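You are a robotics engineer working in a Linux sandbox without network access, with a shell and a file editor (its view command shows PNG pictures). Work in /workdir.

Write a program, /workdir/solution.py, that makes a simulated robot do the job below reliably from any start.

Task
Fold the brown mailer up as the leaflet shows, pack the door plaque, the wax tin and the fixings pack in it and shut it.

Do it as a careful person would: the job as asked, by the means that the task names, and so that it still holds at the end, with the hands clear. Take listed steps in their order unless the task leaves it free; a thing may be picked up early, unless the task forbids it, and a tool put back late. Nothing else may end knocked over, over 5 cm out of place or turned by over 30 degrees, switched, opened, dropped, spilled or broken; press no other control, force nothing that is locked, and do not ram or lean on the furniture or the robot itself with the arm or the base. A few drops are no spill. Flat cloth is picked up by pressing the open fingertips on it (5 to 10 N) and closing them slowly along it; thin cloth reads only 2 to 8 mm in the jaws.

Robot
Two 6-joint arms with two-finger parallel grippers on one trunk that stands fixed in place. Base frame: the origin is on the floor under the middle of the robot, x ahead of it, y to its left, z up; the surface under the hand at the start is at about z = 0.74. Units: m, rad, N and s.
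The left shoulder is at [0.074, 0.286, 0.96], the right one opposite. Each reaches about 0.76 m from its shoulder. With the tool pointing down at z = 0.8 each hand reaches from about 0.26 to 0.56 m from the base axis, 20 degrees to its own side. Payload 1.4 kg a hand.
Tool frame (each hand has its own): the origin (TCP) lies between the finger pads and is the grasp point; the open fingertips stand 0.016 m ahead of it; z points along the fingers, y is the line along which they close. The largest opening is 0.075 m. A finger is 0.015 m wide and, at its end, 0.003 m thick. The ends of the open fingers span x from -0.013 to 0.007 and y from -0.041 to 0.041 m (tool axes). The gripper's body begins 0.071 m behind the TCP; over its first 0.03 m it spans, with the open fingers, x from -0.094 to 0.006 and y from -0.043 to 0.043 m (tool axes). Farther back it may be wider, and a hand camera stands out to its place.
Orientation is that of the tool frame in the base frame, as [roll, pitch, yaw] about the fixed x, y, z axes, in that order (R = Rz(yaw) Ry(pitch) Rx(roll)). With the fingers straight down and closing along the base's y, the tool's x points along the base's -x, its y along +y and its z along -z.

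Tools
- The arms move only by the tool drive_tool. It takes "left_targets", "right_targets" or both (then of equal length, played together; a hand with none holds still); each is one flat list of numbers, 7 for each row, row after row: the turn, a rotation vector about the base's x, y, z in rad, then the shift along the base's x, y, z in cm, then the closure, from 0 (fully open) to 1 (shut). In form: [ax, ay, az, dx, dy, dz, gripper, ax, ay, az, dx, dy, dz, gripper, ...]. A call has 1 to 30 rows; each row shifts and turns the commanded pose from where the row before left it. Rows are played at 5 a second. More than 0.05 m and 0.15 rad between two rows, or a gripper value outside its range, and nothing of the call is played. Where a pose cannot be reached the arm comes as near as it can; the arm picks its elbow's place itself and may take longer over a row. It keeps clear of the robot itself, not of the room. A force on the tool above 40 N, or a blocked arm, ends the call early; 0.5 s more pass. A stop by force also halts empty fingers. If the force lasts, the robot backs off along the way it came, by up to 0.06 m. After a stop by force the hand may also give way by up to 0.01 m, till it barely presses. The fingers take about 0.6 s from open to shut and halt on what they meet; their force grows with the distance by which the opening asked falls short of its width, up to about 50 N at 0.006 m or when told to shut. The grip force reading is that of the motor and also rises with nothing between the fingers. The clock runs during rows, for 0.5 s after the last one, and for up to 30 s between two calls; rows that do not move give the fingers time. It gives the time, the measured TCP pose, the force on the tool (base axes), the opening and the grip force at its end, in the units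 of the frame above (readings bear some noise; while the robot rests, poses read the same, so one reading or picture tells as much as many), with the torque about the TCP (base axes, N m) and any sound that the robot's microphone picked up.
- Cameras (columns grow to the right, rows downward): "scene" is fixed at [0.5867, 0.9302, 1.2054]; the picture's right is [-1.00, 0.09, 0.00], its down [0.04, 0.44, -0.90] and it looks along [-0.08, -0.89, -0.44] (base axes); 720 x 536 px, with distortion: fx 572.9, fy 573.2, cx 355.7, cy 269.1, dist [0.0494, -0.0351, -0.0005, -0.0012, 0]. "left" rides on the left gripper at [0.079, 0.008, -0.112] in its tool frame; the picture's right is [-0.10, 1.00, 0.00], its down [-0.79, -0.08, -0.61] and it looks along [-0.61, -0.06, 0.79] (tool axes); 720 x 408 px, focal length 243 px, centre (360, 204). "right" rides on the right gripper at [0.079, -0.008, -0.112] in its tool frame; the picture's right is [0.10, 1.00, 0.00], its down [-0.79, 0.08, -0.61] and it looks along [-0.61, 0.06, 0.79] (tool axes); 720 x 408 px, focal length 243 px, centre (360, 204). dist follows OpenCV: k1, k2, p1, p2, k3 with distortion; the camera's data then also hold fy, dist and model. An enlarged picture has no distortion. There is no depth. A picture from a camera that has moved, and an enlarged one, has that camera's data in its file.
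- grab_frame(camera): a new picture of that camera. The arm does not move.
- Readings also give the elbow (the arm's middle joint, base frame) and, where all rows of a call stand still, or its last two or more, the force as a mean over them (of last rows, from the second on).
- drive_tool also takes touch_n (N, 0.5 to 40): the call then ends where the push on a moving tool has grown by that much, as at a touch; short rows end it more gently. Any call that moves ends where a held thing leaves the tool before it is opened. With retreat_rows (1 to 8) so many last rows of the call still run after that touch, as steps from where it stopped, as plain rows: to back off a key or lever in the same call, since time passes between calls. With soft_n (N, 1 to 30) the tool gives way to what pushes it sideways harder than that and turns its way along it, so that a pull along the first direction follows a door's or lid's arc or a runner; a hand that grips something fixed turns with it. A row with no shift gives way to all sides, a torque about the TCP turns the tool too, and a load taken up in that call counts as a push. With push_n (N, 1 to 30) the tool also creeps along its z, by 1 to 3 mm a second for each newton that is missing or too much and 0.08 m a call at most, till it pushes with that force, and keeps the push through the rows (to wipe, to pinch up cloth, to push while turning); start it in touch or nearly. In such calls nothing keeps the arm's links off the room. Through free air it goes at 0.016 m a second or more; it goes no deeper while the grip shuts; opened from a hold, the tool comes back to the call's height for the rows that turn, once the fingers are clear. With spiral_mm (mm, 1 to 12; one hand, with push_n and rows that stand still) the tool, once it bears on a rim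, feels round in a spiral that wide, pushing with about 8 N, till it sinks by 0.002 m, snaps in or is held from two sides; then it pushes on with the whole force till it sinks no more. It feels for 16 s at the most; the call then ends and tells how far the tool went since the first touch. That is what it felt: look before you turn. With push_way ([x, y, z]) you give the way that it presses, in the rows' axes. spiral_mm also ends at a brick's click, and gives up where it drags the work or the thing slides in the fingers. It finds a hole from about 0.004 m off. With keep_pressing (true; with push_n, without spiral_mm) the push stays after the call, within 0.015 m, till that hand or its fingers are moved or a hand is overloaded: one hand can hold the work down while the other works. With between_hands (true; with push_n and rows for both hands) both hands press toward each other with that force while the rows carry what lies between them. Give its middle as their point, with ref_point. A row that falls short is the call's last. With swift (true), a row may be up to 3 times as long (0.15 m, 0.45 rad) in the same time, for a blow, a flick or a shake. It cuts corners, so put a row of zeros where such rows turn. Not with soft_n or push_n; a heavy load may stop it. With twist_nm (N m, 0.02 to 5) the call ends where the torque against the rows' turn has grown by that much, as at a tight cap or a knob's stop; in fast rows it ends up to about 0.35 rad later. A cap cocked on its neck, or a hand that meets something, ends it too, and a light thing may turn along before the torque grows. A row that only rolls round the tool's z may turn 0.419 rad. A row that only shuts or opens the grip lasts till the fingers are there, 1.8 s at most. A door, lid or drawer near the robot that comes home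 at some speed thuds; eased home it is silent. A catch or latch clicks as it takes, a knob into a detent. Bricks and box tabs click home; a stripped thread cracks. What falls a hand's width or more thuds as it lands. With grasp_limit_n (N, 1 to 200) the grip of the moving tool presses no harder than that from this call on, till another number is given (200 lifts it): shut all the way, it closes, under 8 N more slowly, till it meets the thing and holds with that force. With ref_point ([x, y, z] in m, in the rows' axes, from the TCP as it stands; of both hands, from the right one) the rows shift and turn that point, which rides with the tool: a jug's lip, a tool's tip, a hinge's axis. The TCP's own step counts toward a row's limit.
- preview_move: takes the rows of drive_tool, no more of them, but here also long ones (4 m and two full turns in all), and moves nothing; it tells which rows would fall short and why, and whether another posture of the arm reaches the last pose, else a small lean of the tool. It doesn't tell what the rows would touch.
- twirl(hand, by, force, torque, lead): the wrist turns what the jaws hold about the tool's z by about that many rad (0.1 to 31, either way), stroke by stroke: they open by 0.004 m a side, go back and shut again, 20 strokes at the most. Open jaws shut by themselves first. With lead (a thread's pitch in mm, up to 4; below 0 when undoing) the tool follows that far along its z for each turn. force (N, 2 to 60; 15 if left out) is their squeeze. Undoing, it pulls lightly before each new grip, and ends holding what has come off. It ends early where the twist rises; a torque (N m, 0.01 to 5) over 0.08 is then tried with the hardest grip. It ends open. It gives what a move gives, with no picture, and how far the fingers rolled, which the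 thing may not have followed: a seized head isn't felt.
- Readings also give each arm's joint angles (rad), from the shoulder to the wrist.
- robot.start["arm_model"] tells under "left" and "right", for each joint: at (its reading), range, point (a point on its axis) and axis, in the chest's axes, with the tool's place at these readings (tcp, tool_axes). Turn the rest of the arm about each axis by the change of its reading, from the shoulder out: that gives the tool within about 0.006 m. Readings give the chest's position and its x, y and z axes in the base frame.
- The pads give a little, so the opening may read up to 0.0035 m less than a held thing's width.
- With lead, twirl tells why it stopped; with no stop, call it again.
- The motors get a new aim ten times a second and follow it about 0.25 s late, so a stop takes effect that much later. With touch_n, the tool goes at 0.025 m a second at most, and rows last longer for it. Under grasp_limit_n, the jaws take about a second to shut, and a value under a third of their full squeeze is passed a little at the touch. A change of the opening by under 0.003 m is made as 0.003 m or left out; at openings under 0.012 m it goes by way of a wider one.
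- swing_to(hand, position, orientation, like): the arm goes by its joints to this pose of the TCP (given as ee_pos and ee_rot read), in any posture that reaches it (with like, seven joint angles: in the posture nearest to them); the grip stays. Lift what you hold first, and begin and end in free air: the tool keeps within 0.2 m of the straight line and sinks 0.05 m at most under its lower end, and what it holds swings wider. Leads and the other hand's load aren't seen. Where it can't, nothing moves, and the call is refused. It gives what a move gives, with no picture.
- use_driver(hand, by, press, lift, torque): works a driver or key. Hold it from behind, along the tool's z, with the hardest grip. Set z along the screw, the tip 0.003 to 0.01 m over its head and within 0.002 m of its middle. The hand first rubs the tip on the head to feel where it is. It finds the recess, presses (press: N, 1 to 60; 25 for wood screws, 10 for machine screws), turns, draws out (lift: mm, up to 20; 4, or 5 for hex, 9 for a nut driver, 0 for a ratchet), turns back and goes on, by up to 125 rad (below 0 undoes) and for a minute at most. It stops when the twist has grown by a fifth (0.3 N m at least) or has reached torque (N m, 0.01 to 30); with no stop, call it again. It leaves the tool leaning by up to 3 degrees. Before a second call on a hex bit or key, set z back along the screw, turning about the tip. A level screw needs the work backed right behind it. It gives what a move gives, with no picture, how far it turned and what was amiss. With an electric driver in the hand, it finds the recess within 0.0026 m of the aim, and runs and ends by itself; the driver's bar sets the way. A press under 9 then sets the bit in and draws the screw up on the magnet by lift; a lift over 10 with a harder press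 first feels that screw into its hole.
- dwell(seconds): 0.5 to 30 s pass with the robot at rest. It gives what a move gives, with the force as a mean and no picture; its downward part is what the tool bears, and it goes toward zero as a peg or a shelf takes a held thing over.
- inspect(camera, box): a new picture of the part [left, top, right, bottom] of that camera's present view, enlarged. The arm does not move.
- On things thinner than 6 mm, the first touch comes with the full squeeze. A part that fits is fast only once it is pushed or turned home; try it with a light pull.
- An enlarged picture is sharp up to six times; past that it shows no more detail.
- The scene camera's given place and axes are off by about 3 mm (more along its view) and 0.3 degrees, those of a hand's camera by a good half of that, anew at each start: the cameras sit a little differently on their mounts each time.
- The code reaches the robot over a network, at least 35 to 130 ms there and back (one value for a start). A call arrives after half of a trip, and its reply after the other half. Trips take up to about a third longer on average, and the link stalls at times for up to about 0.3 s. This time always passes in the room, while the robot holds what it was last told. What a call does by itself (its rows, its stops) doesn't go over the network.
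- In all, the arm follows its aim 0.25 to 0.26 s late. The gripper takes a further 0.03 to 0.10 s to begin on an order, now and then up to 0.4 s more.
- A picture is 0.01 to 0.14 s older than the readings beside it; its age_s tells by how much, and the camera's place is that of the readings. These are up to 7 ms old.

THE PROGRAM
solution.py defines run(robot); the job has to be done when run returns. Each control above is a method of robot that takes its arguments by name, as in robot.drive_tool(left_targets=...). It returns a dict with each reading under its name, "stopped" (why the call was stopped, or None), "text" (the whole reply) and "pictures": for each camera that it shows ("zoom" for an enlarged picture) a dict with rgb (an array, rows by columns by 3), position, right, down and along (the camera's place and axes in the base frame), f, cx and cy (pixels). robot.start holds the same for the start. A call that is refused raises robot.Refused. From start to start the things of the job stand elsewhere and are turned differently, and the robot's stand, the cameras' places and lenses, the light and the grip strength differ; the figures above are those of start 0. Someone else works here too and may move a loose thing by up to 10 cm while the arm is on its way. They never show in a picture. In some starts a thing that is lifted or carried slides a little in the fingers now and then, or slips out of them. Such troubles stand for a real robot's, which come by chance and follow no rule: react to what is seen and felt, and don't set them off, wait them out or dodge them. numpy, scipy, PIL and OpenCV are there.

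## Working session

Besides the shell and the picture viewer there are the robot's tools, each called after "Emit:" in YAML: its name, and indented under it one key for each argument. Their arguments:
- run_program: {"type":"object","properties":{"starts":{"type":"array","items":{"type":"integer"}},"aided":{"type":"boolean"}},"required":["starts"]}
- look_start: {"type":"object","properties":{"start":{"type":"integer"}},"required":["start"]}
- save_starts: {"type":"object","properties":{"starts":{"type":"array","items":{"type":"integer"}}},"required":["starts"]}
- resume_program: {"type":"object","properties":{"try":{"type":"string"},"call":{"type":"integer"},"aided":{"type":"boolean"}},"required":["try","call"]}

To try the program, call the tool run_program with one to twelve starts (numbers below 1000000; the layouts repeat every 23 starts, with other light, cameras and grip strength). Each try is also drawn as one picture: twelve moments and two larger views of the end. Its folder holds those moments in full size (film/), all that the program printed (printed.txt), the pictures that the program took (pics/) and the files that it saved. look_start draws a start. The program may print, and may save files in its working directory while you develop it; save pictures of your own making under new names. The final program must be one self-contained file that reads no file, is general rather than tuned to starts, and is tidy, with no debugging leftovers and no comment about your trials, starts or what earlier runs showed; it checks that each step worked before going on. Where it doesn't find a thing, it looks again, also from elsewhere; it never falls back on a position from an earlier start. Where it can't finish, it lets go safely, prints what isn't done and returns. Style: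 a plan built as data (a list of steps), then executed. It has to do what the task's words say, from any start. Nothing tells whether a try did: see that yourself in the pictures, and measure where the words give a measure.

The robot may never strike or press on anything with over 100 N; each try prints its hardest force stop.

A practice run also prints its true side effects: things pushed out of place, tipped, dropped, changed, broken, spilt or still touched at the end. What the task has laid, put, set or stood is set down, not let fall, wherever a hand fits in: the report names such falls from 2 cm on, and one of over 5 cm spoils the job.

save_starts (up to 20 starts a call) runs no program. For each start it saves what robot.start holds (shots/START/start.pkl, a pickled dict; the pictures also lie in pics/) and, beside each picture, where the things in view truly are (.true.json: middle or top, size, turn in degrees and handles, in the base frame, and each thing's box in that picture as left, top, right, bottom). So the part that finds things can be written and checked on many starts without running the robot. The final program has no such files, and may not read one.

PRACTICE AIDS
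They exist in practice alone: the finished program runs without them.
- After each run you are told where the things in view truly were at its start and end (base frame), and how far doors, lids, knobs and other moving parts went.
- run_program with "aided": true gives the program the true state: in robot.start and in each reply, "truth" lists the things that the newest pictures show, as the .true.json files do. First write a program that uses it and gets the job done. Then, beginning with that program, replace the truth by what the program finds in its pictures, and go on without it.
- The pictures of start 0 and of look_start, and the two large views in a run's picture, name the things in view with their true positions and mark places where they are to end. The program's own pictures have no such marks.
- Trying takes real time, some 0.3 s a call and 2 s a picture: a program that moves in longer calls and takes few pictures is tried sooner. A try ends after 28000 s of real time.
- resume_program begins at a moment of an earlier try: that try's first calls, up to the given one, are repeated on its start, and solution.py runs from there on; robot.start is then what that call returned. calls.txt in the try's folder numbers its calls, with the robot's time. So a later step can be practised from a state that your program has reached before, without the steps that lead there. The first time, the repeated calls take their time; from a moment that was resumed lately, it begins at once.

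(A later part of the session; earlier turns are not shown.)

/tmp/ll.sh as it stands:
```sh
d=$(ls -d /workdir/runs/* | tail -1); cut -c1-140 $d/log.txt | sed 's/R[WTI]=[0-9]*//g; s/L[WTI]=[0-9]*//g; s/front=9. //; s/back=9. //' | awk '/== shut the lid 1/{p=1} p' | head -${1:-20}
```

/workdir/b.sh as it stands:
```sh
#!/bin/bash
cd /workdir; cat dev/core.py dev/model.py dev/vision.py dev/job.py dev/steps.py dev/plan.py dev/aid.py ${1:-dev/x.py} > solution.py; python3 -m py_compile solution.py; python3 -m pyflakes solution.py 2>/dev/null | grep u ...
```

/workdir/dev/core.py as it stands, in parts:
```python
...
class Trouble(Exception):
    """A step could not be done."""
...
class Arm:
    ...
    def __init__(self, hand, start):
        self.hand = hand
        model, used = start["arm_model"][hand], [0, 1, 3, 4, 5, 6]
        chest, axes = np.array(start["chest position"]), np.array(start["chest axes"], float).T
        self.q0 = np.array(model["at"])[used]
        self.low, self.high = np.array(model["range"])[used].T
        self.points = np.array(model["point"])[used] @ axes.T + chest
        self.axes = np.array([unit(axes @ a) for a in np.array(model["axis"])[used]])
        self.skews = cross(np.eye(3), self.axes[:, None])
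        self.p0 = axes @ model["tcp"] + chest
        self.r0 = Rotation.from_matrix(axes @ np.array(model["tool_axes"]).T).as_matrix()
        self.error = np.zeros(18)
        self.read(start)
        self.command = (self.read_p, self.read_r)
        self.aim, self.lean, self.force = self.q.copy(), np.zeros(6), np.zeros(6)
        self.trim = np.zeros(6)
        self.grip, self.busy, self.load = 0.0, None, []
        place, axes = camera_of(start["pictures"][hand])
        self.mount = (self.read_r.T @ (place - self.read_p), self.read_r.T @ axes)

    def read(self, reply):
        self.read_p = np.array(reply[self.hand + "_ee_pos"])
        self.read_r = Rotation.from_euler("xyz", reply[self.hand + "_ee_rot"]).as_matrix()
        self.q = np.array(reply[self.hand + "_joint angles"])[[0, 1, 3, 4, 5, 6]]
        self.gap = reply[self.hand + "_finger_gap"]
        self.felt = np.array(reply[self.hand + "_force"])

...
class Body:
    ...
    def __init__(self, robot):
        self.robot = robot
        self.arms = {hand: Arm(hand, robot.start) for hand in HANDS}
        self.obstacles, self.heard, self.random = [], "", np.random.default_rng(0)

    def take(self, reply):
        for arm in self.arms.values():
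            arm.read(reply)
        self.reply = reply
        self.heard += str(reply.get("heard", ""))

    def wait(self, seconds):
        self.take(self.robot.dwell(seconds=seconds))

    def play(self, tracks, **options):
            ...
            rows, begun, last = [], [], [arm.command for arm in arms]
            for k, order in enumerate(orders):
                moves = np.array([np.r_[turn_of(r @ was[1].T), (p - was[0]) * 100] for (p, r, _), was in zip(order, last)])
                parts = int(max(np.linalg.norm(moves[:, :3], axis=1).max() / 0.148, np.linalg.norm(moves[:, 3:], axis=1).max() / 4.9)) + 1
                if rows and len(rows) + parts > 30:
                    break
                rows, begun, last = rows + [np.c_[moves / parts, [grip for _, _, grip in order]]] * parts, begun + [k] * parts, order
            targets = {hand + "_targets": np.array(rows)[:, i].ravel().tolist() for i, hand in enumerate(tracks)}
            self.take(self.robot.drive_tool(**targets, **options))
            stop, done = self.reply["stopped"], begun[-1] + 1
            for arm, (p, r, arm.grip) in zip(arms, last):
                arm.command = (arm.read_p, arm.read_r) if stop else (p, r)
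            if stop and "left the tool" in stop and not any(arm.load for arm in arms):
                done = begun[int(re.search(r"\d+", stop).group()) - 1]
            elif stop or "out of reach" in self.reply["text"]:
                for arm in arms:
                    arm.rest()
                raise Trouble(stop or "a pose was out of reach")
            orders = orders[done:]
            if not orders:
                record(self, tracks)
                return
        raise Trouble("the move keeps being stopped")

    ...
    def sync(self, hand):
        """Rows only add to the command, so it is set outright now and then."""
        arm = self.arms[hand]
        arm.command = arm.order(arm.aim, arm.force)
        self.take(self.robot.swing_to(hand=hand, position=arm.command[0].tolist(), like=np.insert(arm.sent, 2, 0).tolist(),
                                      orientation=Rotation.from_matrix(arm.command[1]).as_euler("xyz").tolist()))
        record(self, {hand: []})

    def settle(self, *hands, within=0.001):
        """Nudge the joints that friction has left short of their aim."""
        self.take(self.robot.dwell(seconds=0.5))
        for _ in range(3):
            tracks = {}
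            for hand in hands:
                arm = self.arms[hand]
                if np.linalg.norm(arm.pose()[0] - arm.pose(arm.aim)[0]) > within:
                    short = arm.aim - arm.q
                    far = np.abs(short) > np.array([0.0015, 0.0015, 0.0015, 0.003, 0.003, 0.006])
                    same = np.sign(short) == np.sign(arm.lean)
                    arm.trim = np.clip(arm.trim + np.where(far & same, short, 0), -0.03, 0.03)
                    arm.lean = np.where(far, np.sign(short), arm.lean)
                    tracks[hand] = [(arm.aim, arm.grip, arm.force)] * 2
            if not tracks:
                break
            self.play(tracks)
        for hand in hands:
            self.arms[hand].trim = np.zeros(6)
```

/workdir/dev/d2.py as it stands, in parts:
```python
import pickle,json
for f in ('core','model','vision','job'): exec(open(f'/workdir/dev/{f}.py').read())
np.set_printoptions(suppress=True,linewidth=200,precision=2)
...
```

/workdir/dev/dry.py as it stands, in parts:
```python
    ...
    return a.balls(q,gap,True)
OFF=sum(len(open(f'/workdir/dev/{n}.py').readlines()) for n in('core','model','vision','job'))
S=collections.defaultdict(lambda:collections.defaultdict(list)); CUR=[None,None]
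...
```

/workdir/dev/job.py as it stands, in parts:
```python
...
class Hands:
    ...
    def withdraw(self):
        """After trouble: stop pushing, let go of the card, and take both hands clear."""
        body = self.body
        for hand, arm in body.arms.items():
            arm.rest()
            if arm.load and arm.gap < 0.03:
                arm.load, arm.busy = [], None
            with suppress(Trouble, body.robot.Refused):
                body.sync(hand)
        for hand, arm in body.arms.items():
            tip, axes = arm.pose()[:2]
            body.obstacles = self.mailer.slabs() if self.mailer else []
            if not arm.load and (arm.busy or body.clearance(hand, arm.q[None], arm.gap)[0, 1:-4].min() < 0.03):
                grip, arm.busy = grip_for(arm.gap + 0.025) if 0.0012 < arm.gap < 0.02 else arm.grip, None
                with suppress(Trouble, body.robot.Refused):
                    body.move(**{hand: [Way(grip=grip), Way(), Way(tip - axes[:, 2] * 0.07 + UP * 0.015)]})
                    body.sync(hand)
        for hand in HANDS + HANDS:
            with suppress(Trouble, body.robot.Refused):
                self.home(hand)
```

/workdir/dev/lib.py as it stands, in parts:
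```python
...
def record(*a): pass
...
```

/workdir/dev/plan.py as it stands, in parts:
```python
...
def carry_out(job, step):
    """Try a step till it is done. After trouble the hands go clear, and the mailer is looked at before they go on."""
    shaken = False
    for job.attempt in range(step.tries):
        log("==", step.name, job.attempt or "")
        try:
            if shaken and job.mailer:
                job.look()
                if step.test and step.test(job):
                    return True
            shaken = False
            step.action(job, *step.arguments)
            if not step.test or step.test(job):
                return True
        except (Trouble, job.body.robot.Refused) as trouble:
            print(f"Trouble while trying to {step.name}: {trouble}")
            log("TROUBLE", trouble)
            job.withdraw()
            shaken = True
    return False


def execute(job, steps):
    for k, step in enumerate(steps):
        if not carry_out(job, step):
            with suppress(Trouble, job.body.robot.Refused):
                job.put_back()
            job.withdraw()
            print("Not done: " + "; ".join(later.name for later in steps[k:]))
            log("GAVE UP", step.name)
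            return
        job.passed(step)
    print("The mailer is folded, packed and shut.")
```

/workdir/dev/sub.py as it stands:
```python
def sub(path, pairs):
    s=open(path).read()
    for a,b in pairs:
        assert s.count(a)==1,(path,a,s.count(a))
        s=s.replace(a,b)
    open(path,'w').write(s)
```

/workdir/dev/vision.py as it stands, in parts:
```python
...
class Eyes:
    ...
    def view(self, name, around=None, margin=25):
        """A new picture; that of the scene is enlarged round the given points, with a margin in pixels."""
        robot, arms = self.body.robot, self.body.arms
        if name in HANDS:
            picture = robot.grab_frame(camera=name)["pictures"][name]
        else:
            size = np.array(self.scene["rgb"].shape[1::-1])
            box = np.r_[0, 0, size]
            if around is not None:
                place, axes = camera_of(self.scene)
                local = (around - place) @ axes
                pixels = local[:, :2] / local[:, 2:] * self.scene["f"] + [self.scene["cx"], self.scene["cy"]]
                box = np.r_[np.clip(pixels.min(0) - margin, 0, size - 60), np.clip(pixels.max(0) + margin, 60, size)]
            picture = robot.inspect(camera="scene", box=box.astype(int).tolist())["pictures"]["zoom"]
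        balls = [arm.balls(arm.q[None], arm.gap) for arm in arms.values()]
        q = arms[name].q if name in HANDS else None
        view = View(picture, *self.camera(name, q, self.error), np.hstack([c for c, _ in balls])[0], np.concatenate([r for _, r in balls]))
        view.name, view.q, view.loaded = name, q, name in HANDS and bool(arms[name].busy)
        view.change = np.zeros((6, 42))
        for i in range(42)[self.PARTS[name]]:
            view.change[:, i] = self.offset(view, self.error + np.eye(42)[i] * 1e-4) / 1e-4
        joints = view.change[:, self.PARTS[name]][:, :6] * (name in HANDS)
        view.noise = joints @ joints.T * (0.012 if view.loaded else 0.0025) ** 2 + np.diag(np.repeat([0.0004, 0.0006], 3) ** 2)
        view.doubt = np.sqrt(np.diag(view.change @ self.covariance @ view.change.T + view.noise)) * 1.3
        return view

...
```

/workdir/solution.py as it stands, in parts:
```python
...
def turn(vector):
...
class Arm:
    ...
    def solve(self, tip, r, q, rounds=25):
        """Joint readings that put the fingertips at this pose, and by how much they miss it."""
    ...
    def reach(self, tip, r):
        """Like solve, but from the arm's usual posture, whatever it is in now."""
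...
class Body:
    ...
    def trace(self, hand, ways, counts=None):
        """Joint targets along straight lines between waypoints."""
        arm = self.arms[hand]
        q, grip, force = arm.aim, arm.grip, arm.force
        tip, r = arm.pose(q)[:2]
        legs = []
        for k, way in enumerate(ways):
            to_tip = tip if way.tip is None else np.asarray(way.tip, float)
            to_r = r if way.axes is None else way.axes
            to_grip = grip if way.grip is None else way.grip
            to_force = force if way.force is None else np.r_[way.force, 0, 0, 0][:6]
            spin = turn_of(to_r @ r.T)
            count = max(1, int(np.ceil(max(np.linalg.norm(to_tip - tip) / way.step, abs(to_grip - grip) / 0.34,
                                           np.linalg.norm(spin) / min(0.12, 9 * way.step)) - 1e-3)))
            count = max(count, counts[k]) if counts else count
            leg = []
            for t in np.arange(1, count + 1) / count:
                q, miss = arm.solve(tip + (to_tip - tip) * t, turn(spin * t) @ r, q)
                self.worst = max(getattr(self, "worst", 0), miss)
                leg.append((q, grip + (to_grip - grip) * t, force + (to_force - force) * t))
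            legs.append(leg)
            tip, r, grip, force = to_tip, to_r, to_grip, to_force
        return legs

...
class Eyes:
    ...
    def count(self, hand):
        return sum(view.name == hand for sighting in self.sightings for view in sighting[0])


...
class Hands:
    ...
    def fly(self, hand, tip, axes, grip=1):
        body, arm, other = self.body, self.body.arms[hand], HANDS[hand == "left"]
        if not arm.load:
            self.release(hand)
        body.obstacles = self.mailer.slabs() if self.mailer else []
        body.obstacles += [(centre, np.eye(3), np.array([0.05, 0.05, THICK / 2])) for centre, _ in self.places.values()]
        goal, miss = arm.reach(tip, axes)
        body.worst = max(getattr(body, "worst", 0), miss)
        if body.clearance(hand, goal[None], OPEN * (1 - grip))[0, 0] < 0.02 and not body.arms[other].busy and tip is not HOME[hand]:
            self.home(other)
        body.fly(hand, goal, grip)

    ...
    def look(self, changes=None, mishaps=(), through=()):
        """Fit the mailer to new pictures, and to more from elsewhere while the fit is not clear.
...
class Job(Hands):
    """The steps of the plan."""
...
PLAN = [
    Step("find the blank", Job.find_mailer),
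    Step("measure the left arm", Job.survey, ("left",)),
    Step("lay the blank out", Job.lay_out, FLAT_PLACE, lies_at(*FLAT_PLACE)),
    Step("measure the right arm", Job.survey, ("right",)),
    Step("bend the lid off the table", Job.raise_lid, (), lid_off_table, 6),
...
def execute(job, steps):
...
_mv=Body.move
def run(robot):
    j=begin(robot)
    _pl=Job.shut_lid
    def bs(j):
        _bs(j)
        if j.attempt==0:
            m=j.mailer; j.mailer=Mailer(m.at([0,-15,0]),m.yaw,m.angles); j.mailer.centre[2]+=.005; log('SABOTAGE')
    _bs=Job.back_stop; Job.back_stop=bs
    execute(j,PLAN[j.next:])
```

Emit:
resume_program:
  try: "087_start59"
  call: 570
  aided: true

```text
start 59: the program ran to its end; ended at 1139 s after 75 calls; force stops 0; side effects: none; picture: runs/091_start59/film.png
truly, at the start (base frame, m): brown mailer middle [0.406, 0.168, 0.741], turned -61.0 degrees; door plaque middle [0.515, -0.184, 0.765], turned 91.0 degrees; brown mailer inside top [0.41, 0.17, 0.743], turned -61.0 degrees; wax tin middle [0.435, -0.181, 0.765], turned 88.0 degrees; fixings pack middle [0.355, -0.178, 0.765], turned 83.0 degrees; brown mailer front wall middle [0.316, 0.119, 0.741], turned to 0.0 degrees (shut 90.0, open 0.0); brown mailer left front ear middle [0.252, 0.238, 0.741], turned to -0.0 degrees (shut 90.0, open 0.0); brown mailer right front ear middle [0.382, 0.001, 0.741], turned to -0.0 degrees (shut 90.0, open 0.0); brown mailer left outer wall middle [0.336, 0.295, 0.741], turned to 0.0 degrees (shut 90.0, open 0.0); brown mailer right outer wall middle [0.476, 0.041, 0.741], turned to 0.0 degrees (shut 90.0, open 0.0); brown mailer left wall top middle [0.317, 0.33, 0.741], turned to 0.0 degrees (shut 90.0,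 open 0.0); brown mailer back wall middle [0.497, 0.218, 0.741], turned to -0.0 degrees (shut 90.0, open 0.0); brown mailer right wall top middle [0.495, 0.006, 0.741], turned to 0.0 degrees (shut 90.0, open 0.0); brown mailer left inner wall middle [0.298, 0.365, 0.741], turned to 0.0 degrees (shut 90.0, open 0.0); brown mailer left back ear middle [0.43, 0.335, 0.741], turned to 0.0 degrees (shut 90.0, open 0.0); brown mailer right back ear middle [0.56, 0.098, 0.741], turned to 0.0 degrees (shut 90.0, open 0.0)
truly, at the end (base frame, m): brown mailer middle [0.382, 0.142, 0.741], turned -95.0 degrees; order board middle [0.435, -0.181, 0.748], turned 88.0 degrees; brown mailer left wall top middle [0.391, 0.247, 0.815], turned to 81.8 degrees (shut 90.0, open 0.0); brown mailer left front ear middle [0.354, 0.25, 0.777], turned to 89.6 degrees (shut 90.0, open 0.0); brown mailer right wall top middle [0.373, 0.038, 0.815], turned to 82.1 degrees (shut 90.0, open 0.0); brown mailer left outer wall middle [0.391, 0.251, 0.778], turned to 89.7 degrees (shut 90.0, open 0.0); brown mailer left inner wall middle [0.39, 0.243, 0.779], turned to 97.5 degrees (shut 90.0, open 0.0); brown mailer left lid wing middle [0.391, 0.238, 0.785], turned to 92.2 degrees (shut 90.0, open 0.0); brown mailer right outer wall middle [0.373, 0.034, 0.778], turned to 89.7 degrees (shut 90.0, open 0.0); brown mailer right inner wall middle [0.373, 0.041, 0.779], turned to 97.3 degrees (shut 90.0, open 0.0); brown mailer lid middle [0.382, 0.142, 0.812], turned to 91.2 degrees (shut 90.0, open 0.0); brown mailer front wall middle [0.315, 0.148, 0.778], turned to 89.5 degrees (shut 90.0, open 0.0); brown mailer tuck flap middle [0.318, 0.148, 0.777], turned to 88.5 degrees (shut 90.0, open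 0.0); brown mailer back wall middle [0.448, 0.137, 0.778], turned to 90.9 degrees (shut 90.0, open 0.0)
truly, parts that move: brown mailer front wall turns from 90 (shut) to 0 (open) degrees: 0 at the start, 0 to 91.1 on the way, 89.5 at the end; brown mailer left front ear turns from 90 (shut) to 0 (open) degrees: -0 at the start, -0 to 89.6 on the way, 89.6 at the end; brown mailer right front ear turns from 90 (shut) to 0 (open) degrees: -0 at the start, -0 to 89.6 on the way, 89.6 at the end; brown mailer left outer wall turns from 90 (shut) to 0 (open) degrees: 0 at the start, 0 to 89.7 on the way, 89.7 at the end; brown mailer right outer wall turns from 90 (shut) to 0 (open) degrees: 0 at the start, 0 to 89.7 on the way, 89.7 at the end; brown mailer left wall top turns from 90 (shut) to 0 (open) degrees: 0 at the start, 0 to 81.8 on the way, 81.8 at the end; brown mailer back wall turns from 90 (shut) to 0 (open) degrees: -0 at the start, -0 to 91.1 on the way, 90.9 at the end; brown mailer right wall top turns from 90 (shut) to 0 (open) degrees: 0 at the start, 0 to 82.1 on the way, 82.1 at the end
The mailer is folded, packed and shut.
```

```bash
bash /tmp/ll.sh 24; grep -B3 "== shut the lid 1" /workdir/runs/091*/log.txt | cut -c1-120
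```

```text
== shut the lid 1
   see#614 0.69 s189/238 l55/111 r18/23  err [-2,-1] 0.1 
#614 t1086 free R[8,78,21] e[5,2,-5] F[3,-1,10] gap59.5/0N | lid=56   | 381,143,-95.6  
#618 t1093 0 L[2,-70,145] e[0,-1,0] F[0,-1,1] gap70.1/0N | lid=56 tuck=50   | 381,143,-96.0  
#619 t1094 1 L[2,-57,132] e[1,4,2] F[0,-3,1] gap70.2/1N | lid=56 tuck=68   | 385,142,-95.0  
#620 t1096 2 L[2,-42,131] e[2,3,1] F[-1,-3,0] gap70.3/0N | lid=54 tuck=85   | 385,142,-95.0  
#621 t1097 3 L[2,-28,130] e[1,3,0] F[-1,-4,1] gap70.3/1N | lid=51 tuck=101   | 385,142,-95.0  
#622 t1098 4 L[2,-18,130] e[1,2,0] F[0,-5,0] gap70.3/1N | lid=50 tuck=112   | 385,142,-95.0  
#623 t1099 5 L[4,-20,121] e[3,10,6] F[0,-2,1] gap55.1/1N | lid=52 tuck=120   | 385,142,-95.0  
   !#624 stopped in row 2 (left hand): the held thing left the tool; the commanded pose is now the measured one
#625 t1102 6 L[3,-30,103] e[2,7,0] F[1,-2,3] gap45.2/3N | lid=62 tuck=120   | 385,142,-95.0  
#626 t1103 7 L[3,-34,94] e[3,7,3] F[0,-3,2] gap45.2/3N | lid=68 tuck=118   | 385,142,-95.0  
#627 t1104 8 L[2,-36,88] e[2,9,3] F[-1,-3,3] gap45.2/3N | lid=73 tuck=114   | 385,141,-95.0  
#628 t1105 9 L[2,-42,82] e[2,8,-1] F[0,0,2] gap48.4/0N | lid=80 tuck=98   | 385,141,-95.0  
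#629 t1107 10 L[2,-50,77] e[2,5,-3] F[0,-1,2] gap59.0/1N | lid=85 tuck=94   | 384,142,-95.0  
#630 t1108 11 L[3,-53,68] e[2,2,-3] F[0,2,8] gap62.1/0N | lid=91 tuck=88   | 382,142,-95.0  
#631 t1109 12 L[3,-54,68] e[2,1,-3] F[0,1,10] gap62.1/1N | lid=91 tuck=88   | 382,142,-95.0  
   see#641 0.63 s153/207 l56/106 r68/112 lid=91~0.73 tuck=86~0.59 err [-3,-3] 0.0 
#641 t1130 free L[-246,-135,237] e[1,-2,-1] F[-1,1,0] | lid=91 tuck=88   | 382,142,-94.8  
SAVED 641
== take the hands clear 
SAVED 645
#596 t1052 12 L[2,-64,73] e[2,3,0] F[-1,1,14] gap61.4/1N | front=91 back=91 lid=87 tuck=48 RW=90 LW=92 | 381,143,-96.0  
   see#606 0.67 s184/237 l57/111 r69/107 lid=55~0.67 tuck=51~0.57 err [-1,-2] 0.1 RW+3
#606 t1073 free L[-244,-139,239] e[1,-3,0] F[0,1,0] | front=91 lid=56 tuck=49 RW=90 LW=92 | 381,143,-95.6  
== shut the lid 1
```

```bash
cd /workdir && cat > /tmp/ed6.py <<'E'
import sys,re; sys.path.insert(0,'dev')
from sub import sub
sub('dev/core.py',[
('''    def take(self, reply):
        for arm in self.arms.values():
            arm.read(reply)
        self.reply = reply
        self.heard += str(reply.get("heard", ""))

    def wait(self, seconds):
        self.take(self.robot.dwell(seconds=seconds))
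''','''    def call(self, control, **arguments):
        try:
            return getattr(self.robot, control)(**arguments)
        except self.robot.Refused as refusal:
            raise Trouble(str(refusal)) from refusal

    def act(self, control, **arguments):
        """Call a control and take over its readings."""
        self.reply = self.call(control, **arguments)
        self.heard += str(self.reply.get("heard", ""))
        for arm in self.arms.values():
            arm.read(self.reply)

    def wait(self, seconds):
        self.act("dwell", seconds=seconds)
'''),
('self.take(self.robot.drive_tool(**targets, **options))','self.act("drive_tool", **targets, **options)'),
('''        self.take(self.robot.swing_to(hand=hand, position=arm.command[0].tolist(), like=np.insert(arm.sent, 2, 0).tolist(),
                                      orientation=Rotation.from_matrix(arm.command[1]).as_euler("xyz").tolist()))
        record(self, {hand: []})
''','''        self.act("swing_to", hand=hand, position=arm.command[0].tolist(), like=np.insert(arm.sent, 2, 0).tolist(),
                 orientation=Rotation.from_matrix(arm.command[1]).as_euler("xyz").tolist())
'''),
('''                record(self, tracks)
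''',''),
('        self.take(self.robot.dwell(seconds=0.5))\n','        self.wait(0.5)\n'),
('''        self.obstacles, self.heard, self.random = [], "", np.random.default_rng(0)
''','''        self.obstacles, self.heard, self.reply, self.random = [], "", robot.start, np.random.default_rng(0)
'''),
('''        self.trim = np.zeros(6)
        self.grip, self.busy''','''        self.trim, self.sent = np.zeros(6), self.q.copy()
        self.grip, self.busy'''),
])
sub('dev/vision.py',[
('''        robot, arms = self.body.robot, self.body.arms
''','''        call, arms = self.body.call, self.body.arms
'''),
('robot.grab_frame(camera=name)','call("grab_frame", camera=name)'),
('robot.inspect(camera="scene",','call("inspect", camera="scene",'),
])
for f in ('job','plan'):
    s=open(f'dev/{f}.py').read()
    s=s.replace('suppress(Trouble, body.robot.Refused)','suppress(Trouble)').replace('suppress(Trouble, job.body.robot.Refused)','suppress(Trouble)').replace('except (Trouble, job.body.robot.Refused) as trouble','except (Trouble, np.linalg.LinAlgError, cv2.error) as trouble')
    open(f'dev/{f}.py','w').write(s)
E
python3 /tmp/ed6.py; grep -n "Refused\|\.take(\|felt" dev/{core,model,vision,job,steps,plan}.py; sed -n 1,76p dev/dry.py | grep -n "record\|take\|robot" | cut -c1-220
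```

```text
dev/core.py:106:        self.felt = np.array(reply[self.hand + "_force"])
dev/core.py:233:        except self.robot.Refused as refusal:
```

```bash
cd /workdir && cat > dev/final.py <<'E'
import re,ast,sys
src=''.join(open(f'/workdir/dev/{n}.py').read() for n in('core','model','vision','job','steps','plan'))
out=[]
for l in src.split('\n'):
    if re.match(r'\s*(self\.note\(|self\.saw\(|self\.found\(|log\(|job\.passed\(|pickle\.dump\(|(self|body)\.worst = |self\.felt = )',l): continue
    out.append(l)
s='\n'.join(out)
for a,b in [('q, miss = arm.solve(tip + (to_tip - tip) * t, turn(spin * t) @ r, q)','q = arm.solve(tip + (to_tip - tip) * t, turn(spin * t) @ r, q)[0]'),
            ('goal, miss = arm.reach(tip, axes)','goal = arm.reach(tip, axes)[0]')]:
    assert s.count(a)==1,a; s=s.replace(a,b)
s=open('/workdir/dev/head.txt').read()+s.rstrip('\n')+'\n\n\ndef run(robot):\n    execute(Job(robot), PLAN)\n'
open(sys.argv[1] if len(sys.argv)>1 else '/workdir/solution.py','w').write(s)
t=ast.parse(s)
import builtins,collections
use=collections.Counter([n.id for n in ast.walk(t) if isinstance(n,ast.Name) and isinstance(n.ctx,ast.Load)]+[n.attr for n in ast.walk(t) if isinstance(n,ast.Attribute) and isinstance(n.ctx,ast.Load)])
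defs=[n.name for n in ast.walk(t) if isinstance(n,(ast.FunctionDef,ast.ClassDef))]+[n.id for n in ast.walk(t) if isinstance(n,ast.Name) and isinstance(n.ctx,ast.Store)]+[n.attr for n in ast.walk(t) if isinstance(n,ast.Attribute) and isinstance(n.ctx,ast.Store)]+[(a.asname or a.name) for n in ast.walk(t) if isinstance(n,(ast.Import,ast.ImportFrom)) for a in n.names]
args=[n.arg for n in ast.walk(t) if isinstance(n,ast.arg)]+[n.name for n in ast.walk(t) if isinstance(n,ast.ExceptHandler)]
print('unused',sorted({d for d in defs if not use[d]}))
print('undefined',sorted({n.id for n in ast.walk(t) if isinstance(n,ast.Name) and n.id not in defs+args and not hasattr(builtins,n.id)}))
for f in ast.walk(t):
    if isinstance(f,ast.FunctionDef):
        L={n.id for n in ast.walk(f) if isinstance(n,ast.Name) and isinstance(n.ctx,ast.Load)}
        U={n.id for n in ast.walk(f) if isinstance(n,ast.Name) and isinstance(n.ctx,ast.Store)}|{a.arg for a in f.args.args}
        if U-L-{'_','self'}: print('local unused',f.name,U-L-{'_','self'})
print(len(s.split('\n')),'lines; longest',max(map(len,s.split('\n'))),'; >150:',sum(len(l)>150 for l in s.split('\n')))
E
cat > dev/head.txt <<'E'
"""Fold the brown mailer, pack the door plaque, the wax tin and the fixings pack in it, and shut it.

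PLAN, at the end of this file, lists the steps, each with the test that it has to pass. Before it come, in this order:
the arms (kinematics, friction, ways through free air), the mailer as panels and creases, the cameras (which fit that
model to the pictures and so also measure the arms' errors), what the steps share, and the steps themselves.
"""
E
python3 dev/final.py /tmp/final.py; ./b.sh
```

```text
unused ['_', '__init__', 'run']
undefined []
local unused axes {'angle'}
1734 lines; longest 174 ; >150: 15
```

Emit:
run_program:
  starts: [100,101,102,103,104,108,110,113,114,116,121,122]
  aided: true

```text
start 100: the program ran to its end; ended at 1071 s after 615 calls; force stops 1, the hardest at 40 N; side effects: none; picture: runs/092_start100/film.png
truly, at the start (base frame, m): brown mailer middle [0.376, 0.112, 0.741], turned -59.0 degrees; door plaque middle [0.474, -0.234, 0.765], turned 93.0 degrees; brown mailer inside top [0.38, 0.114, 0.743], turned -59.0 degrees; wax tin middle [0.394, -0.234, 0.765], turned 90.0 degrees; fixings pack middle [0.314, -0.234, 0.765], turned 85.0 degrees; order board middle [0.394, -0.234, 0.748], turned 90.0 degrees; brown mailer front wall middle [0.288, 0.059, 0.741], turned to 0.0 degrees (shut 90.0, open 0.0); brown mailer right front ear middle [0.359, -0.056, 0.741], turned to -0.0 degrees (shut 90.0, open 0.0); brown mailer left front ear middle [0.22, 0.175, 0.741], turned to -0.0 degrees (shut 90.0, open 0.0); brown mailer right outer wall middle [0.451, -0.012, 0.741], turned to 0.0 degrees (shut 90.0, open 0.0); brown mailer left outer wall middle [0.301, 0.236, 0.741], turned to 0.0 degrees (shut 90.0, open 0.0); brown mailer right inner wall middle [0.492, -0.08, 0.741], turned to 0.0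 degrees (shut 90.0, open 0.0); brown mailer right wall top middle [0.472, -0.046, 0.741], turned to 0.0 degrees (shut 90.0, open 0.0); brown mailer left wall top middle [0.281, 0.27, 0.741], turned to 0.0 degrees (shut 90.0, open 0.0); brown mailer back wall middle [0.465, 0.165, 0.741], turned to -0.0 degrees (shut 90.0, open 0.0); brown mailer left inner wall middle [0.261, 0.304, 0.741], turned to 0.0 degrees (shut 90.0, open 0.0)
truly, at the end (base frame, m): brown mailer middle [0.379, 0.144, 0.741], turned -96.0 degrees; order board middle [0.394, -0.234, 0.748], turned 90.0 degrees; brown mailer left wall top middle [0.391, 0.249, 0.815], turned to 81.4 degrees (shut 90.0, open 0.0); brown mailer right wall top middle [0.368, 0.04, 0.815], turned to 82.5 degrees (shut 90.0, open 0.0); brown mailer left outer wall middle [0.391, 0.252, 0.778], turned to 89.7 degrees (shut 90.0, open 0.0); brown mailer left inner wall middle [0.391, 0.245, 0.78], turned to 98.0 degrees (shut 90.0, open 0.0); brown mailer left lid wing middle [0.391, 0.24, 0.785], turned to 91.6 degrees (shut 90.0, open 0.0); brown mailer right outer wall middle [0.367, 0.037, 0.778], turned to 89.7 degrees (shut 90.0, open 0.0); brown mailer right front ear middle [0.331, 0.044, 0.777], turned to 89.6 degrees (shut 90.0, open 0.0); brown mailer right inner wall middle [0.368, 0.044, 0.779], turned to 96.8 degrees (shut 90.0, open 0.0); brown mailer right lid wing middle [0.369, 0.048, 0.785], turned to 89.7 degrees (shut 90.0, open 0.0); brown mailer lid middle [0.38, 0.144, 0.812], turned to 91.0 degrees (shut 90.0, open 0.0); brown mailer front wall middle [0.313, 0.152, 0.778], turned to 89.3 degrees (shut 90.0, open 0.0); brown mailer tuck flap middle [0.316, 0.151, 0.777], turned to 88.7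 degrees (shut 90.0, open 0.0); brown mailer back wall middle [0.445, 0.137, 0.778], turned to 91.0 degrees (shut 90.0, open 0.0)
truly, parts that move: brown mailer front wall turns from 90 (shut) to 0 (open) degrees: 0 at the start, 0 to 134.2 on the way, 89.3 at the end; brown mailer right front ear turns from 90 (shut) to 0 (open) degrees: -0 at the start, -0.2 to 147.8 on the way, 89.6 at the end; brown mailer left front ear turns from 90 (shut) to 0 (open) degrees: -0 at the start, -0.2 to 140.1 on the way, 89.6 at the end; brown mailer right outer wall turns from 90 (shut) to 0 (open) degrees: 0 at the start, 0 to 90 on the way, 89.7 at the end; brown mailer left outer wall turns from 90 (shut) to 0 (open) degrees: 0 at the start, -0.1 to 90.3 on the way, 89.7 at the end; brown mailer right inner wall turns from 90 (shut) to 0 (open) degrees: 0 at the start, 0 to 110.7 on the way, 96.8 at the end; brown mailer right wall top turns from 90 (shut) to 0 (open) degrees: 0 at the start, 0 to 98.2 on the way, 82.5 at the end; brown mailer left wall top turns from 90 (shut) to 0 (open) degrees: 0 at the start, 0 to 99.1 on the way, 81.4 at the end
Trouble while trying to raise the left side wall: stopped in row 5 (right hand): the force on the tool passed its limit at 40 N (the readings are from after the stop); the commanded pose is now the measured one
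The mailer is folded, packed and shut.

start 101: the program ran to its end; ended at 1069 s after 586 calls; force stops 0; side effects: none; picture: runs/092_start101/film.png
truly, at the start (base frame, m): brown mailer middle [0.407, 0.065, 0.741], turned -50.0 degrees; door plaque middle [0.303, -0.377, 0.765], turned -27.0 degrees; brown mailer inside top [0.41, 0.067, 0.743], turned -50.0 degrees; wax tin middle [0.343, -0.308, 0.765], turned -30.0 degrees; fixings pack middle [0.384, -0.239, 0.765], turned -35.0 degrees; order board middle [0.343, -0.308, 0.748], turned -30.0 degrees; brown mailer front wall middle [0.328, -0.001, 0.741], turned to 0.0 degrees (shut 90.0, open 0.0); brown mailer left front ear middle [0.242, 0.103, 0.741], turned to -0.0 degrees (shut 90.0, open 0.0); brown mailer right front ear middle [0.416, -0.104, 0.741], turned to -0.0 degrees (shut 90.0, open 0.0); brown mailer left outer wall middle [0.314, 0.176, 0.741], turned to 0.0 degrees (shut 90.0, open 0.0); brown mailer left wall top middle [0.288, 0.206, 0.741], turned to 0.0 degrees (shut 90.0, open 0.0); brown mailer left inner wall middle [0.263, 0.236, 0.741], turned to 0.0 degrees (shut 90.0, open 0.0); brown mailer left back ear middle [0.398, 0.234, 0.741], turned to 0.0 degrees (shut 90.0, open 0.0); brown mailer back wall middle [0.486, 0.131, 0.741], turned to -0.0 degrees (shut 90.0, open 0.0); brown mailer right wall top middle [0.526, -0.077, 0.741], turned to 0.0 degrees (shut 90.0, open 0.0); brown mailer right outer wall middle [0.5, -0.046, 0.741], turned to 0.0 degrees (shut 90.0, open 0.0)
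truly, at the end (base frame, m): brown mailer middle [0.37, 0.137, 0.741], turned -96.0 degrees; order board middle [0.343, -0.308, 0.748], turned -30.0 degrees; brown mailer left wall top middle [0.381, 0.241, 0.815], turned to 81.3 degrees (shut 90.0, open 0.0); brown mailer left front ear middle [0.345, 0.245, 0.777], turned to 89.6 degrees (shut 90.0, open 0.0); brown mailer right wall top middle [0.358, 0.032, 0.815], turned to 82.5 degrees (shut 90.0, open 0.0); brown mailer left outer wall middle [0.382, 0.245, 0.778], turned to 89.7 degrees (shut 90.0, open 0.0); brown mailer left inner wall middle [0.381, 0.238, 0.78], turned to 98.0 degrees (shut 90.0, open 0.0); brown mailer left lid wing middle [0.381, 0.232, 0.785], turned to 92.0 degrees (shut 90.0, open 0.0); brown mailer right outer wall middle [0.357, 0.029, 0.778], turned to 89.7 degrees (shut 90.0, open 0.0); brown mailer right inner wall middle [0.358, 0.036, 0.779], turned to 96.9 degrees (shut 90.0, open 0.0); brown mailer lid middle [0.37, 0.137, 0.812], turned to 91.0 degrees (shut 90.0, open 0.0); brown mailer front wall middle [0.303, 0.144, 0.778], turned to 89.3 degrees (shut 90.0, open 0.0); brown mailer tuck flap middle [0.306, 0.144, 0.777], turned to 88.7 degrees (shut 90.0, open 0.0); brown mailer back wall middle [0.435, 0.129, 0.778], turned to 91.0 degrees (shut 90.0, open 0.0)
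truly, parts that move: brown mailer front wall turns from 90 (shut) to 0 (open) degrees: 0 at the start, 0 to 132.5 on the way, 89.3 at the end; brown mailer left front ear turns from 90 (shut) to 0 (open) degrees: -0 at the start, -0 to 139 on the way, 89.6 at the end; brown mailer right front ear turns from 90 (shut) to 0 (open) degrees: -0 at the start, -0 to 144.7 on the way, 89.6 at the end; brown mailer left outer wall turns from 90 (shut) to 0 (open) degrees: 0 at the start, 0 to 90.3 on the way, 89.7 at the end; brown mailer left wall top turns from 90 (shut) to 0 (open) degrees: 0 at the start, 0 to 99.2 on the way, 81.3 at the end; brown mailer left inner wall turns from 90 (shut) to 0 (open) degrees: 0 at the start, 0 to 109.8 on the way, 98 at the end; brown mailer left back ear turns from 90 (shut) to 0 (open) degrees: 0 at the start, -40.4 to 141.2 on the way, 89.6 at the end; brown mailer back wall turns from 90 (shut) to 0 (open) degrees: -0 at the start, -0 to 150.1 on the way, 91 at the end
The mailer is folded, packed and shut.

start 102: the program ran to its end; ended at 1105 s after 616 calls; force stops 0; side effects: none; picture: runs/092_start102/film.png
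truly, at the start (base frame, m): brown mailer middle [0.401, 0.211, 0.741], turned -66.0 degrees; door plaque middle [0.523, -0.138, 0.765], turned 101.0 degrees; brown mailer inside top [0.405, 0.213, 0.743], turned -66.0 degrees; wax tin middle [0.443, -0.148, 0.765], turned 98.0 degrees; fixings pack middle [0.364, -0.159, 0.765], turned 93.0 degrees; brown mailer front wall middle [0.307, 0.17, 0.741], turned to 0.0 degrees (shut 90.0, open 0.0); brown mailer right front ear middle [0.362, 0.047, 0.741], turned to -0.0 degrees (shut 90.0, open 0.0); brown mailer left front ear middle [0.254, 0.294, 0.741], turned to -0.0 degrees (shut 90.0, open 0.0); brown mailer right outer wall middle [0.46, 0.079, 0.741], turned to 0.0 degrees (shut 90.0, open 0.0); brown mailer left outer wall middle [0.343, 0.344, 0.741], turned to 0.0 degrees (shut 90.0, open 0.0); brown mailer back wall middle [0.496, 0.253, 0.741], turned to -0.0 degrees (shut 90.0, open 0.0); order board middle [0.443, -0.148, 0.748], turned 98.0 degrees; brown mailer right wall top middle [0.476, 0.042, 0.741], turned to 0.0 degrees (shut 90.0, open 0.0); brown mailer left wall top middle [0.327, 0.381, 0.741], turned to 0.0 degrees (shut 90.0, open 0.0); brown mailer right back ear middle [0.549, 0.129, 0.741], turned to 0.0 degrees (shut 90.0, open 0.0); brown mailer left back ear middle [0.44, 0.376, 0.741], turned to 0.0 degrees (shut 90.0, open 0.0)
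truly, at the end (base frame, m): brown mailer middle [0.373, 0.143, 0.741], turned -96.0 degrees; order board middle [0.443, -0.148, 0.748], turned 98.0 degrees; brown mailer left wall top middle [0.384, 0.248, 0.815], turned to 82.6 degrees (shut 90.0, open 0.0); brown mailer left front ear middle [0.347, 0.252, 0.777], turned to 89.6 degrees (shut 90.0, open 0.0); brown mailer right wall top middle [0.362, 0.039, 0.815], turned to 82.1 degrees (shut 90.0, open 0.0); brown mailer left outer wall middle [0.384, 0.251, 0.778], turned to 89.7 degrees (shut 90.0, open 0.0); brown mailer left inner wall middle [0.383, 0.244, 0.779], turned to 96.8 degrees (shut 90.0, open 0.0); brown mailer left lid wing middle [0.383, 0.239, 0.785], turned to 91.9 degrees (shut 90.0, open 0.0); brown mailer right outer wall middle [0.361, 0.035, 0.778], turned to 89.7 degrees (shut 90.0, open 0.0); brown mailer right inner wall middle [0.362, 0.042, 0.779], turned to 97.3 degrees (shut 90.0, open 0.0); brown mailer lid middle [0.373, 0.143, 0.812], turned to 91.0 degrees (shut 90.0, open 0.0); brown mailer front wall middle [0.306, 0.15, 0.778], turned to 89.3 degrees (shut 90.0, open 0.0); brown mailer tuck flap middle [0.309, 0.15, 0.777], turned to 88.7 degrees (shut 90.0, open 0.0); brown mailer back wall middle [0.438, 0.136, 0.778], turned to 91.0 degrees (shut 90.0, open 0.0)
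truly, parts that move: brown mailer front wall turns from 90 (shut) to 0 (open) degrees: 0 at the start, 0 to 131.2 on the way, 89.3 at the end; brown mailer right front ear turns from 90 (shut) to 0 (open) degrees: -0 at the start, -0 to 145.7 on the way, 89.6 at the end; brown mailer left front ear turns from 90 (shut) to 0 (open) degrees: -0 at the start, -0 to 138.3 on the way, 89.6 at the end; brown mailer right outer wall turns from 90 (shut) to 0 (open) degrees: 0 at the start, 0 to 90.1 on the way, 89.7 at the end; brown mailer left outer wall turns from 90 (shut) to 0 (open) degrees: 0 at the start, 0 to 90.3 on the way, 89.7 at the end; brown mailer back wall turns from 90 (shut) to 0 (open) degrees: -0 at the start, -0 to 148.5 on the way, 91 at the end; brown mailer right wall top turns from 90 (shut) to 0 (open) degrees: 0 at the start, 0 to 98.2 on the way, 82.1 at the end; brown mailer left wall top turns from 90 (shut) to 0 (open) degrees: 0 at the start, 0 to 99.1 on the way, 82.6 at the end
The mailer is folded, packed and shut.

start 103: the program ran to its end; ended at 1038 s after 583 calls; force stops 0; side effects: none; picture: runs/092_start103/film.png
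truly, at the start (base frame, m): brown mailer middle [0.349, 0.274, 0.741], turned -77.0 degrees; door plaque middle [0.385, -0.171, 0.765], turned -82.0 degrees; brown mailer inside top [0.353, 0.275, 0.743], turned -77.0 degrees; wax tin middle [0.465, -0.164, 0.765], turned -85.0 degrees; fixings pack middle [0.545, -0.157, 0.765], turned -90.0 degrees; brown mailer back wall middle [0.45, 0.298, 0.741], turned to -0.0 degrees (shut 90.0, open 0.0); brown mailer front wall middle [0.25, 0.25, 0.741], turned to 0.0 degrees (shut 90.0, open 0.0); brown mailer right outer wall middle [0.383, 0.133, 0.741], turned to 0.0 degrees (shut 90.0, open 0.0); brown mailer right back ear middle [0.48, 0.167, 0.741], turned to 0.0 degrees (shut 90.0, open 0.0); brown mailer right front ear middle [0.282, 0.119, 0.741], turned to -0.0 degrees (shut 90.0, open 0.0); brown mailer left outer wall middle [0.316, 0.415, 0.741], turned to 0.0 degrees (shut 90.0, open 0.0); brown mailer right wall top middle [0.393, 0.095, 0.741], turned to 0.0 degrees (shut 90.0, open 0.0); brown mailer left back ear middle [0.417, 0.429, 0.741], turned to 0.0 degrees (shut 90.0, open 0.0); brown mailer left front ear middle [0.219, 0.382, 0.741], turned to -0.0 degrees (shut 90.0, open 0.0); brown mailer lid middle [0.548, 0.322, 0.741], turned to 0.0 degrees (shut 90.0, open 0.0); brown mailer right inner wall middle [0.402, 0.056, 0.741], turned to 0.0 degrees (shut 90.0, open 0.0)
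truly, at the end (base frame, m): brown mailer middle [0.376, 0.138, 0.741], turned -96.0 degrees; order board middle [0.465, -0.164, 0.748], turned -85.0 degrees; brown mailer left wall top middle [0.388, 0.242, 0.815], turned to 79.7 degrees (shut 90.0, open 0.0); brown mailer left front ear middle [0.351, 0.246, 0.777], turned to 89.6 degrees (shut 90.0, open 0.0); brown mailer right wall top middle [0.365, 0.033, 0.815], turned to 82.5 degrees (shut 90.0, open 0.0); brown mailer left outer wall middle [0.388, 0.245, 0.778], turned to 89.7 degrees (shut 90.0, open 0.0); brown mailer left inner wall middle [0.387, 0.238, 0.78], turned to 99.7 degrees (shut 90.0, open 0.0); brown mailer left lid wing middle [0.387, 0.233, 0.785], turned to 91.0 degrees (shut 90.0, open 0.0); brown mailer right outer wall middle [0.364, 0.03, 0.778], turned to 89.7 degrees (shut 90.0, open 0.0); brown mailer right inner wall middle [0.365, 0.037, 0.779], turned to 96.9 degrees (shut 90.0, open 0.0); brown mailer lid middle [0.376, 0.138, 0.812], turned to 91.0 degrees (shut 90.0, open 0.0); brown mailer front wall middle [0.31, 0.145, 0.778], turned to 89.3 degrees (shut 90.0, open 0.0); brown mailer tuck flap middle [0.313, 0.145, 0.777], turned to 88.7 degrees (shut 90.0, open 0.0); blue t-shirt middle [0.61, -0.457, 0.751], its own corners (two of the hem, then the upper outer ends) [[0.565, -0.299, 0.749], [0.657, -0.299, 0.75], [0.71, -0.402, 0.75], [0.509, -0.402, 0.75]], the middle of its top edge [0.61, -0.274, 0.742], 29% lying open; brown mailer back wall middle [0.442, 0.13, 0.778], turned to 91.0 degrees (shut 90.0, open 0.0)
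truly, parts that move: brown mailer back wall turns from 90 (shut) to 0 (open) degrees: -0 at the start, -0 to 146.9 on the way, 91 at the end; brown mailer front wall turns from 90 (shut) to 0 (open) degrees: 0 at the start, 0 to 125.3 on the way, 89.3 at the end; brown mailer right outer wall turns from 90 (shut) to 0 (open) degrees: 0 at the start, 0 to 90 on the way, 89.7 at the end; brown mailer right back ear turns from 90 (shut) to 0 (open) degrees: 0 at the start, -27.9 to 145.2 on the way, 89.6 at the end; brown mailer right front ear turns from 90 (shut) to 0 (open) degrees: -0 at the start, -0 to 143.4 on the way, 89.6 at the end; brown mailer left outer wall turns from 90 (shut) to 0 (open) degrees: 0 at the start, 0 to 90.3 on the way, 89.7 at the end; brown mailer right wall top turns from 90 (shut) to 0 (open) degrees: 0 at the start, 0 to 98.3 on the way, 82.5 at the end; brown mailer left back ear turns from 90 (shut) to 0 (open) degrees: 0 at the start, -27.9 to 140.2 on the way, 89.6 at the end
The mailer is folded, packed and shut.

start 104: the program ran to its end; ended at 1104 s after 643 calls; force stops 0; side effects: none; picture: runs/092_start104/film.png
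truly, at the start (base frame, m): brown mailer middle [0.416, 0.247, 0.741], turned -119.0 degrees; door plaque middle [0.379, -0.202, 0.765], turned -11.0 degrees; brown mailer inside top [0.419, 0.245, 0.743], turned -119.0 degrees; wax tin middle [0.398, -0.124, 0.765], turned -14.0 degrees; fixings pack middle [0.417, -0.046, 0.765], turned -19.0 degrees; brown mailer front wall middle [0.326, 0.297, 0.741], turned to 0.0 degrees (shut 90.0, open 0.0); brown mailer right front ear middle [0.261, 0.178, 0.741], turned to -0.0 degrees (shut 90.0, open 0.0); brown mailer right outer wall middle [0.346, 0.12, 0.741], turned to 0.0 degrees (shut 90.0, open 0.0); brown mailer right wall top middle [0.326, 0.085, 0.741], turned to 0.0 degrees (shut 90.0, open 0.0); brown mailer right inner wall middle [0.307, 0.051, 0.741], turned to 0.0 degrees (shut 90.0, open 0.0); brown mailer back wall middle [0.506, 0.197, 0.741], turned to -0.0 degrees (shut 90.0, open 0.0); brown mailer left front ear middle [0.392, 0.415, 0.741], turned to -0.0 degrees (shut 90.0, open 0.0); brown mailer right back ear middle [0.439, 0.08, 0.741], turned to 0.0 degrees (shut 90.0, open 0.0); brown mailer left outer wall middle [0.486, 0.374, 0.741], turned to 0.0 degrees (shut 90.0, open 0.0); brown mailer left wall top middle [0.505, 0.409, 0.741], turned to 0.0 degrees (shut 90.0, open 0.0); brown mailer left back ear middle [0.57, 0.316, 0.741], turned to 0.0 degrees (shut 90.0, open 0.0)
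truly, at the end (base frame, m): brown mailer middle [0.372, 0.146, 0.741], turned -97.0 degrees; order board middle [0.398, -0.124, 0.748], turned -14.0 degrees; brown mailer left wall top middle [0.384, 0.25, 0.815], turned to 81.4 degrees (shut 90.0, open 0.0); brown mailer left front ear middle [0.348, 0.255, 0.777], turned to 89.6 degrees (shut 90.0, open 0.0); brown mailer right wall top middle [0.36, 0.041, 0.815], turned to 83.4 degrees (shut 90.0, open 0.0); brown mailer left outer wall middle [0.385, 0.254, 0.778], turned to 89.7 degrees (shut 90.0, open 0.0); brown mailer left inner wall middle [0.384, 0.247, 0.78], turned to 97.9 degrees (shut 90.0, open 0.0); brown mailer left lid wing middle [0.384, 0.241, 0.785], turned to 91.6 degrees (shut 90.0, open 0.0); brown mailer right outer wall middle [0.36, 0.038, 0.778], turned to 89.7 degrees (shut 90.0, open 0.0); brown mailer right inner wall middle [0.36, 0.045, 0.779], turned to 96.0 degrees (shut 90.0, open 0.0); brown mailer right lid wing middle [0.361, 0.049, 0.785], turned to 89.3 degrees (shut 90.0, open 0.0); brown mailer lid middle [0.372, 0.146, 0.812], turned to 91.0 degrees (shut 90.0, open 0.0); brown mailer front wall middle [0.306, 0.154, 0.778], turned to 89.3 degrees (shut 90.0, open 0.0); brown mailer tuck flap middle [0.309, 0.153, 0.777], turned to 88.7 degrees (shut 90.0, open 0.0); brown mailer back wall middle [0.438, 0.138, 0.778], turned to 91.0 degrees (shut 90.0, open 0.0); blue t-shirt middle [0.66, -0.407, 0.751], its own corners (two of the hem, then the upper outer ends) [[0.614, -0.25, 0.749], [0.706, -0.25, 0.75], [0.76, -0.352, 0.75], [0.559, -0.352, 0.75]], the middle of its top edge [0.66, -0.224, 0.742], 29% lying open
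truly, parts that move: brown mailer front wall turns from 90 (shut) to 0 (open) degrees: 0 at the start, 0 to 130.5 on the way, 89.3 at the end; brown mailer right front ear turns from 90 (shut) to 0 (open) degrees: -0 at the start, -0 to 145.6 on the way, 89.6 at the end; brown mailer right outer wall turns from 90 (shut) to 0 (open) degrees: 0 at the start, 0 to 90 on the way, 89.7 at the end; brown mailer right wall top turns from 90 (shut) to 0 (open) degrees: 0 at the start, 0 to 98.2 on the way, 83.4 at the end; brown mailer right inner wall turns from 90 (shut) to 0 (open) degrees: 0 at the start, 0 to 105.1 on the way, 96 at the end; brown mailer back wall turns from 90 (shut) to 0 (open) degrees: -0 at the start, -0 to 148.2 on the way, 91 at the end; brown mailer left front ear turns from 90 (shut) to 0 (open) degrees: -0 at the start, -0 to 140.5 on the way, 89.6 at the end; brown mailer right back ear turns from 90 (shut) to 0 (open) degrees: 0 at the start, -32.2 to 144.5 on the way, 89.6 at the end
The mailer is folded, packed and shut.

start 108: the program ran to its end; ended at 1032 s after 576 calls; force stops 0; side effects: none; picture: runs/092_start108/film.png
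truly, at the start (base frame, m): brown mailer middle [0.436, 0.195, 0.741], turned -57.0 degrees; door plaque middle [0.299, -0.197, 0.765], turned -20.0 degrees; brown mailer inside top [0.44, 0.197, 0.743], turned -57.0 degrees; wax tin middle [0.33, -0.123, 0.765], turned -23.0 degrees; fixings pack middle [0.361, -0.049, 0.765], turned -28.0 degrees; brown mailer front wall middle [0.35, 0.139, 0.741], turned to 0.0 degrees (shut 90.0, open 0.0); brown mailer left front ear middle [0.277, 0.252, 0.741], turned to -0.0 degrees (shut 90.0, open 0.0); brown mailer right front ear middle [0.425, 0.026, 0.741], turned to -0.0 degrees (shut 90.0, open 0.0); order board middle [0.33, -0.123, 0.748], turned -23.0 degrees; brown mailer left outer wall middle [0.357, 0.316, 0.741], turned to 0.0 degrees (shut 90.0, open 0.0); brown mailer right outer wall middle [0.516, 0.074, 0.741], turned to 0.0 degrees (shut 90.0, open 0.0); brown mailer left wall top middle [0.335, 0.35, 0.741], turned to 0.0 degrees (shut 90.0, open 0.0); brown mailer back wall middle [0.522, 0.252, 0.741], turned to -0.0 degrees (shut 90.0, open 0.0); brown mailer right wall top middle [0.538, 0.041, 0.741], turned to 0.0 degrees (shut 90.0, open 0.0); brown mailer left inner wall middle [0.313, 0.382, 0.741], turned to 0.0 degrees (shut 90.0, open 0.0); brown mailer left back ear middle [0.447, 0.364, 0.741], turned to 0.0 degrees (shut 90.0, open 0.0)
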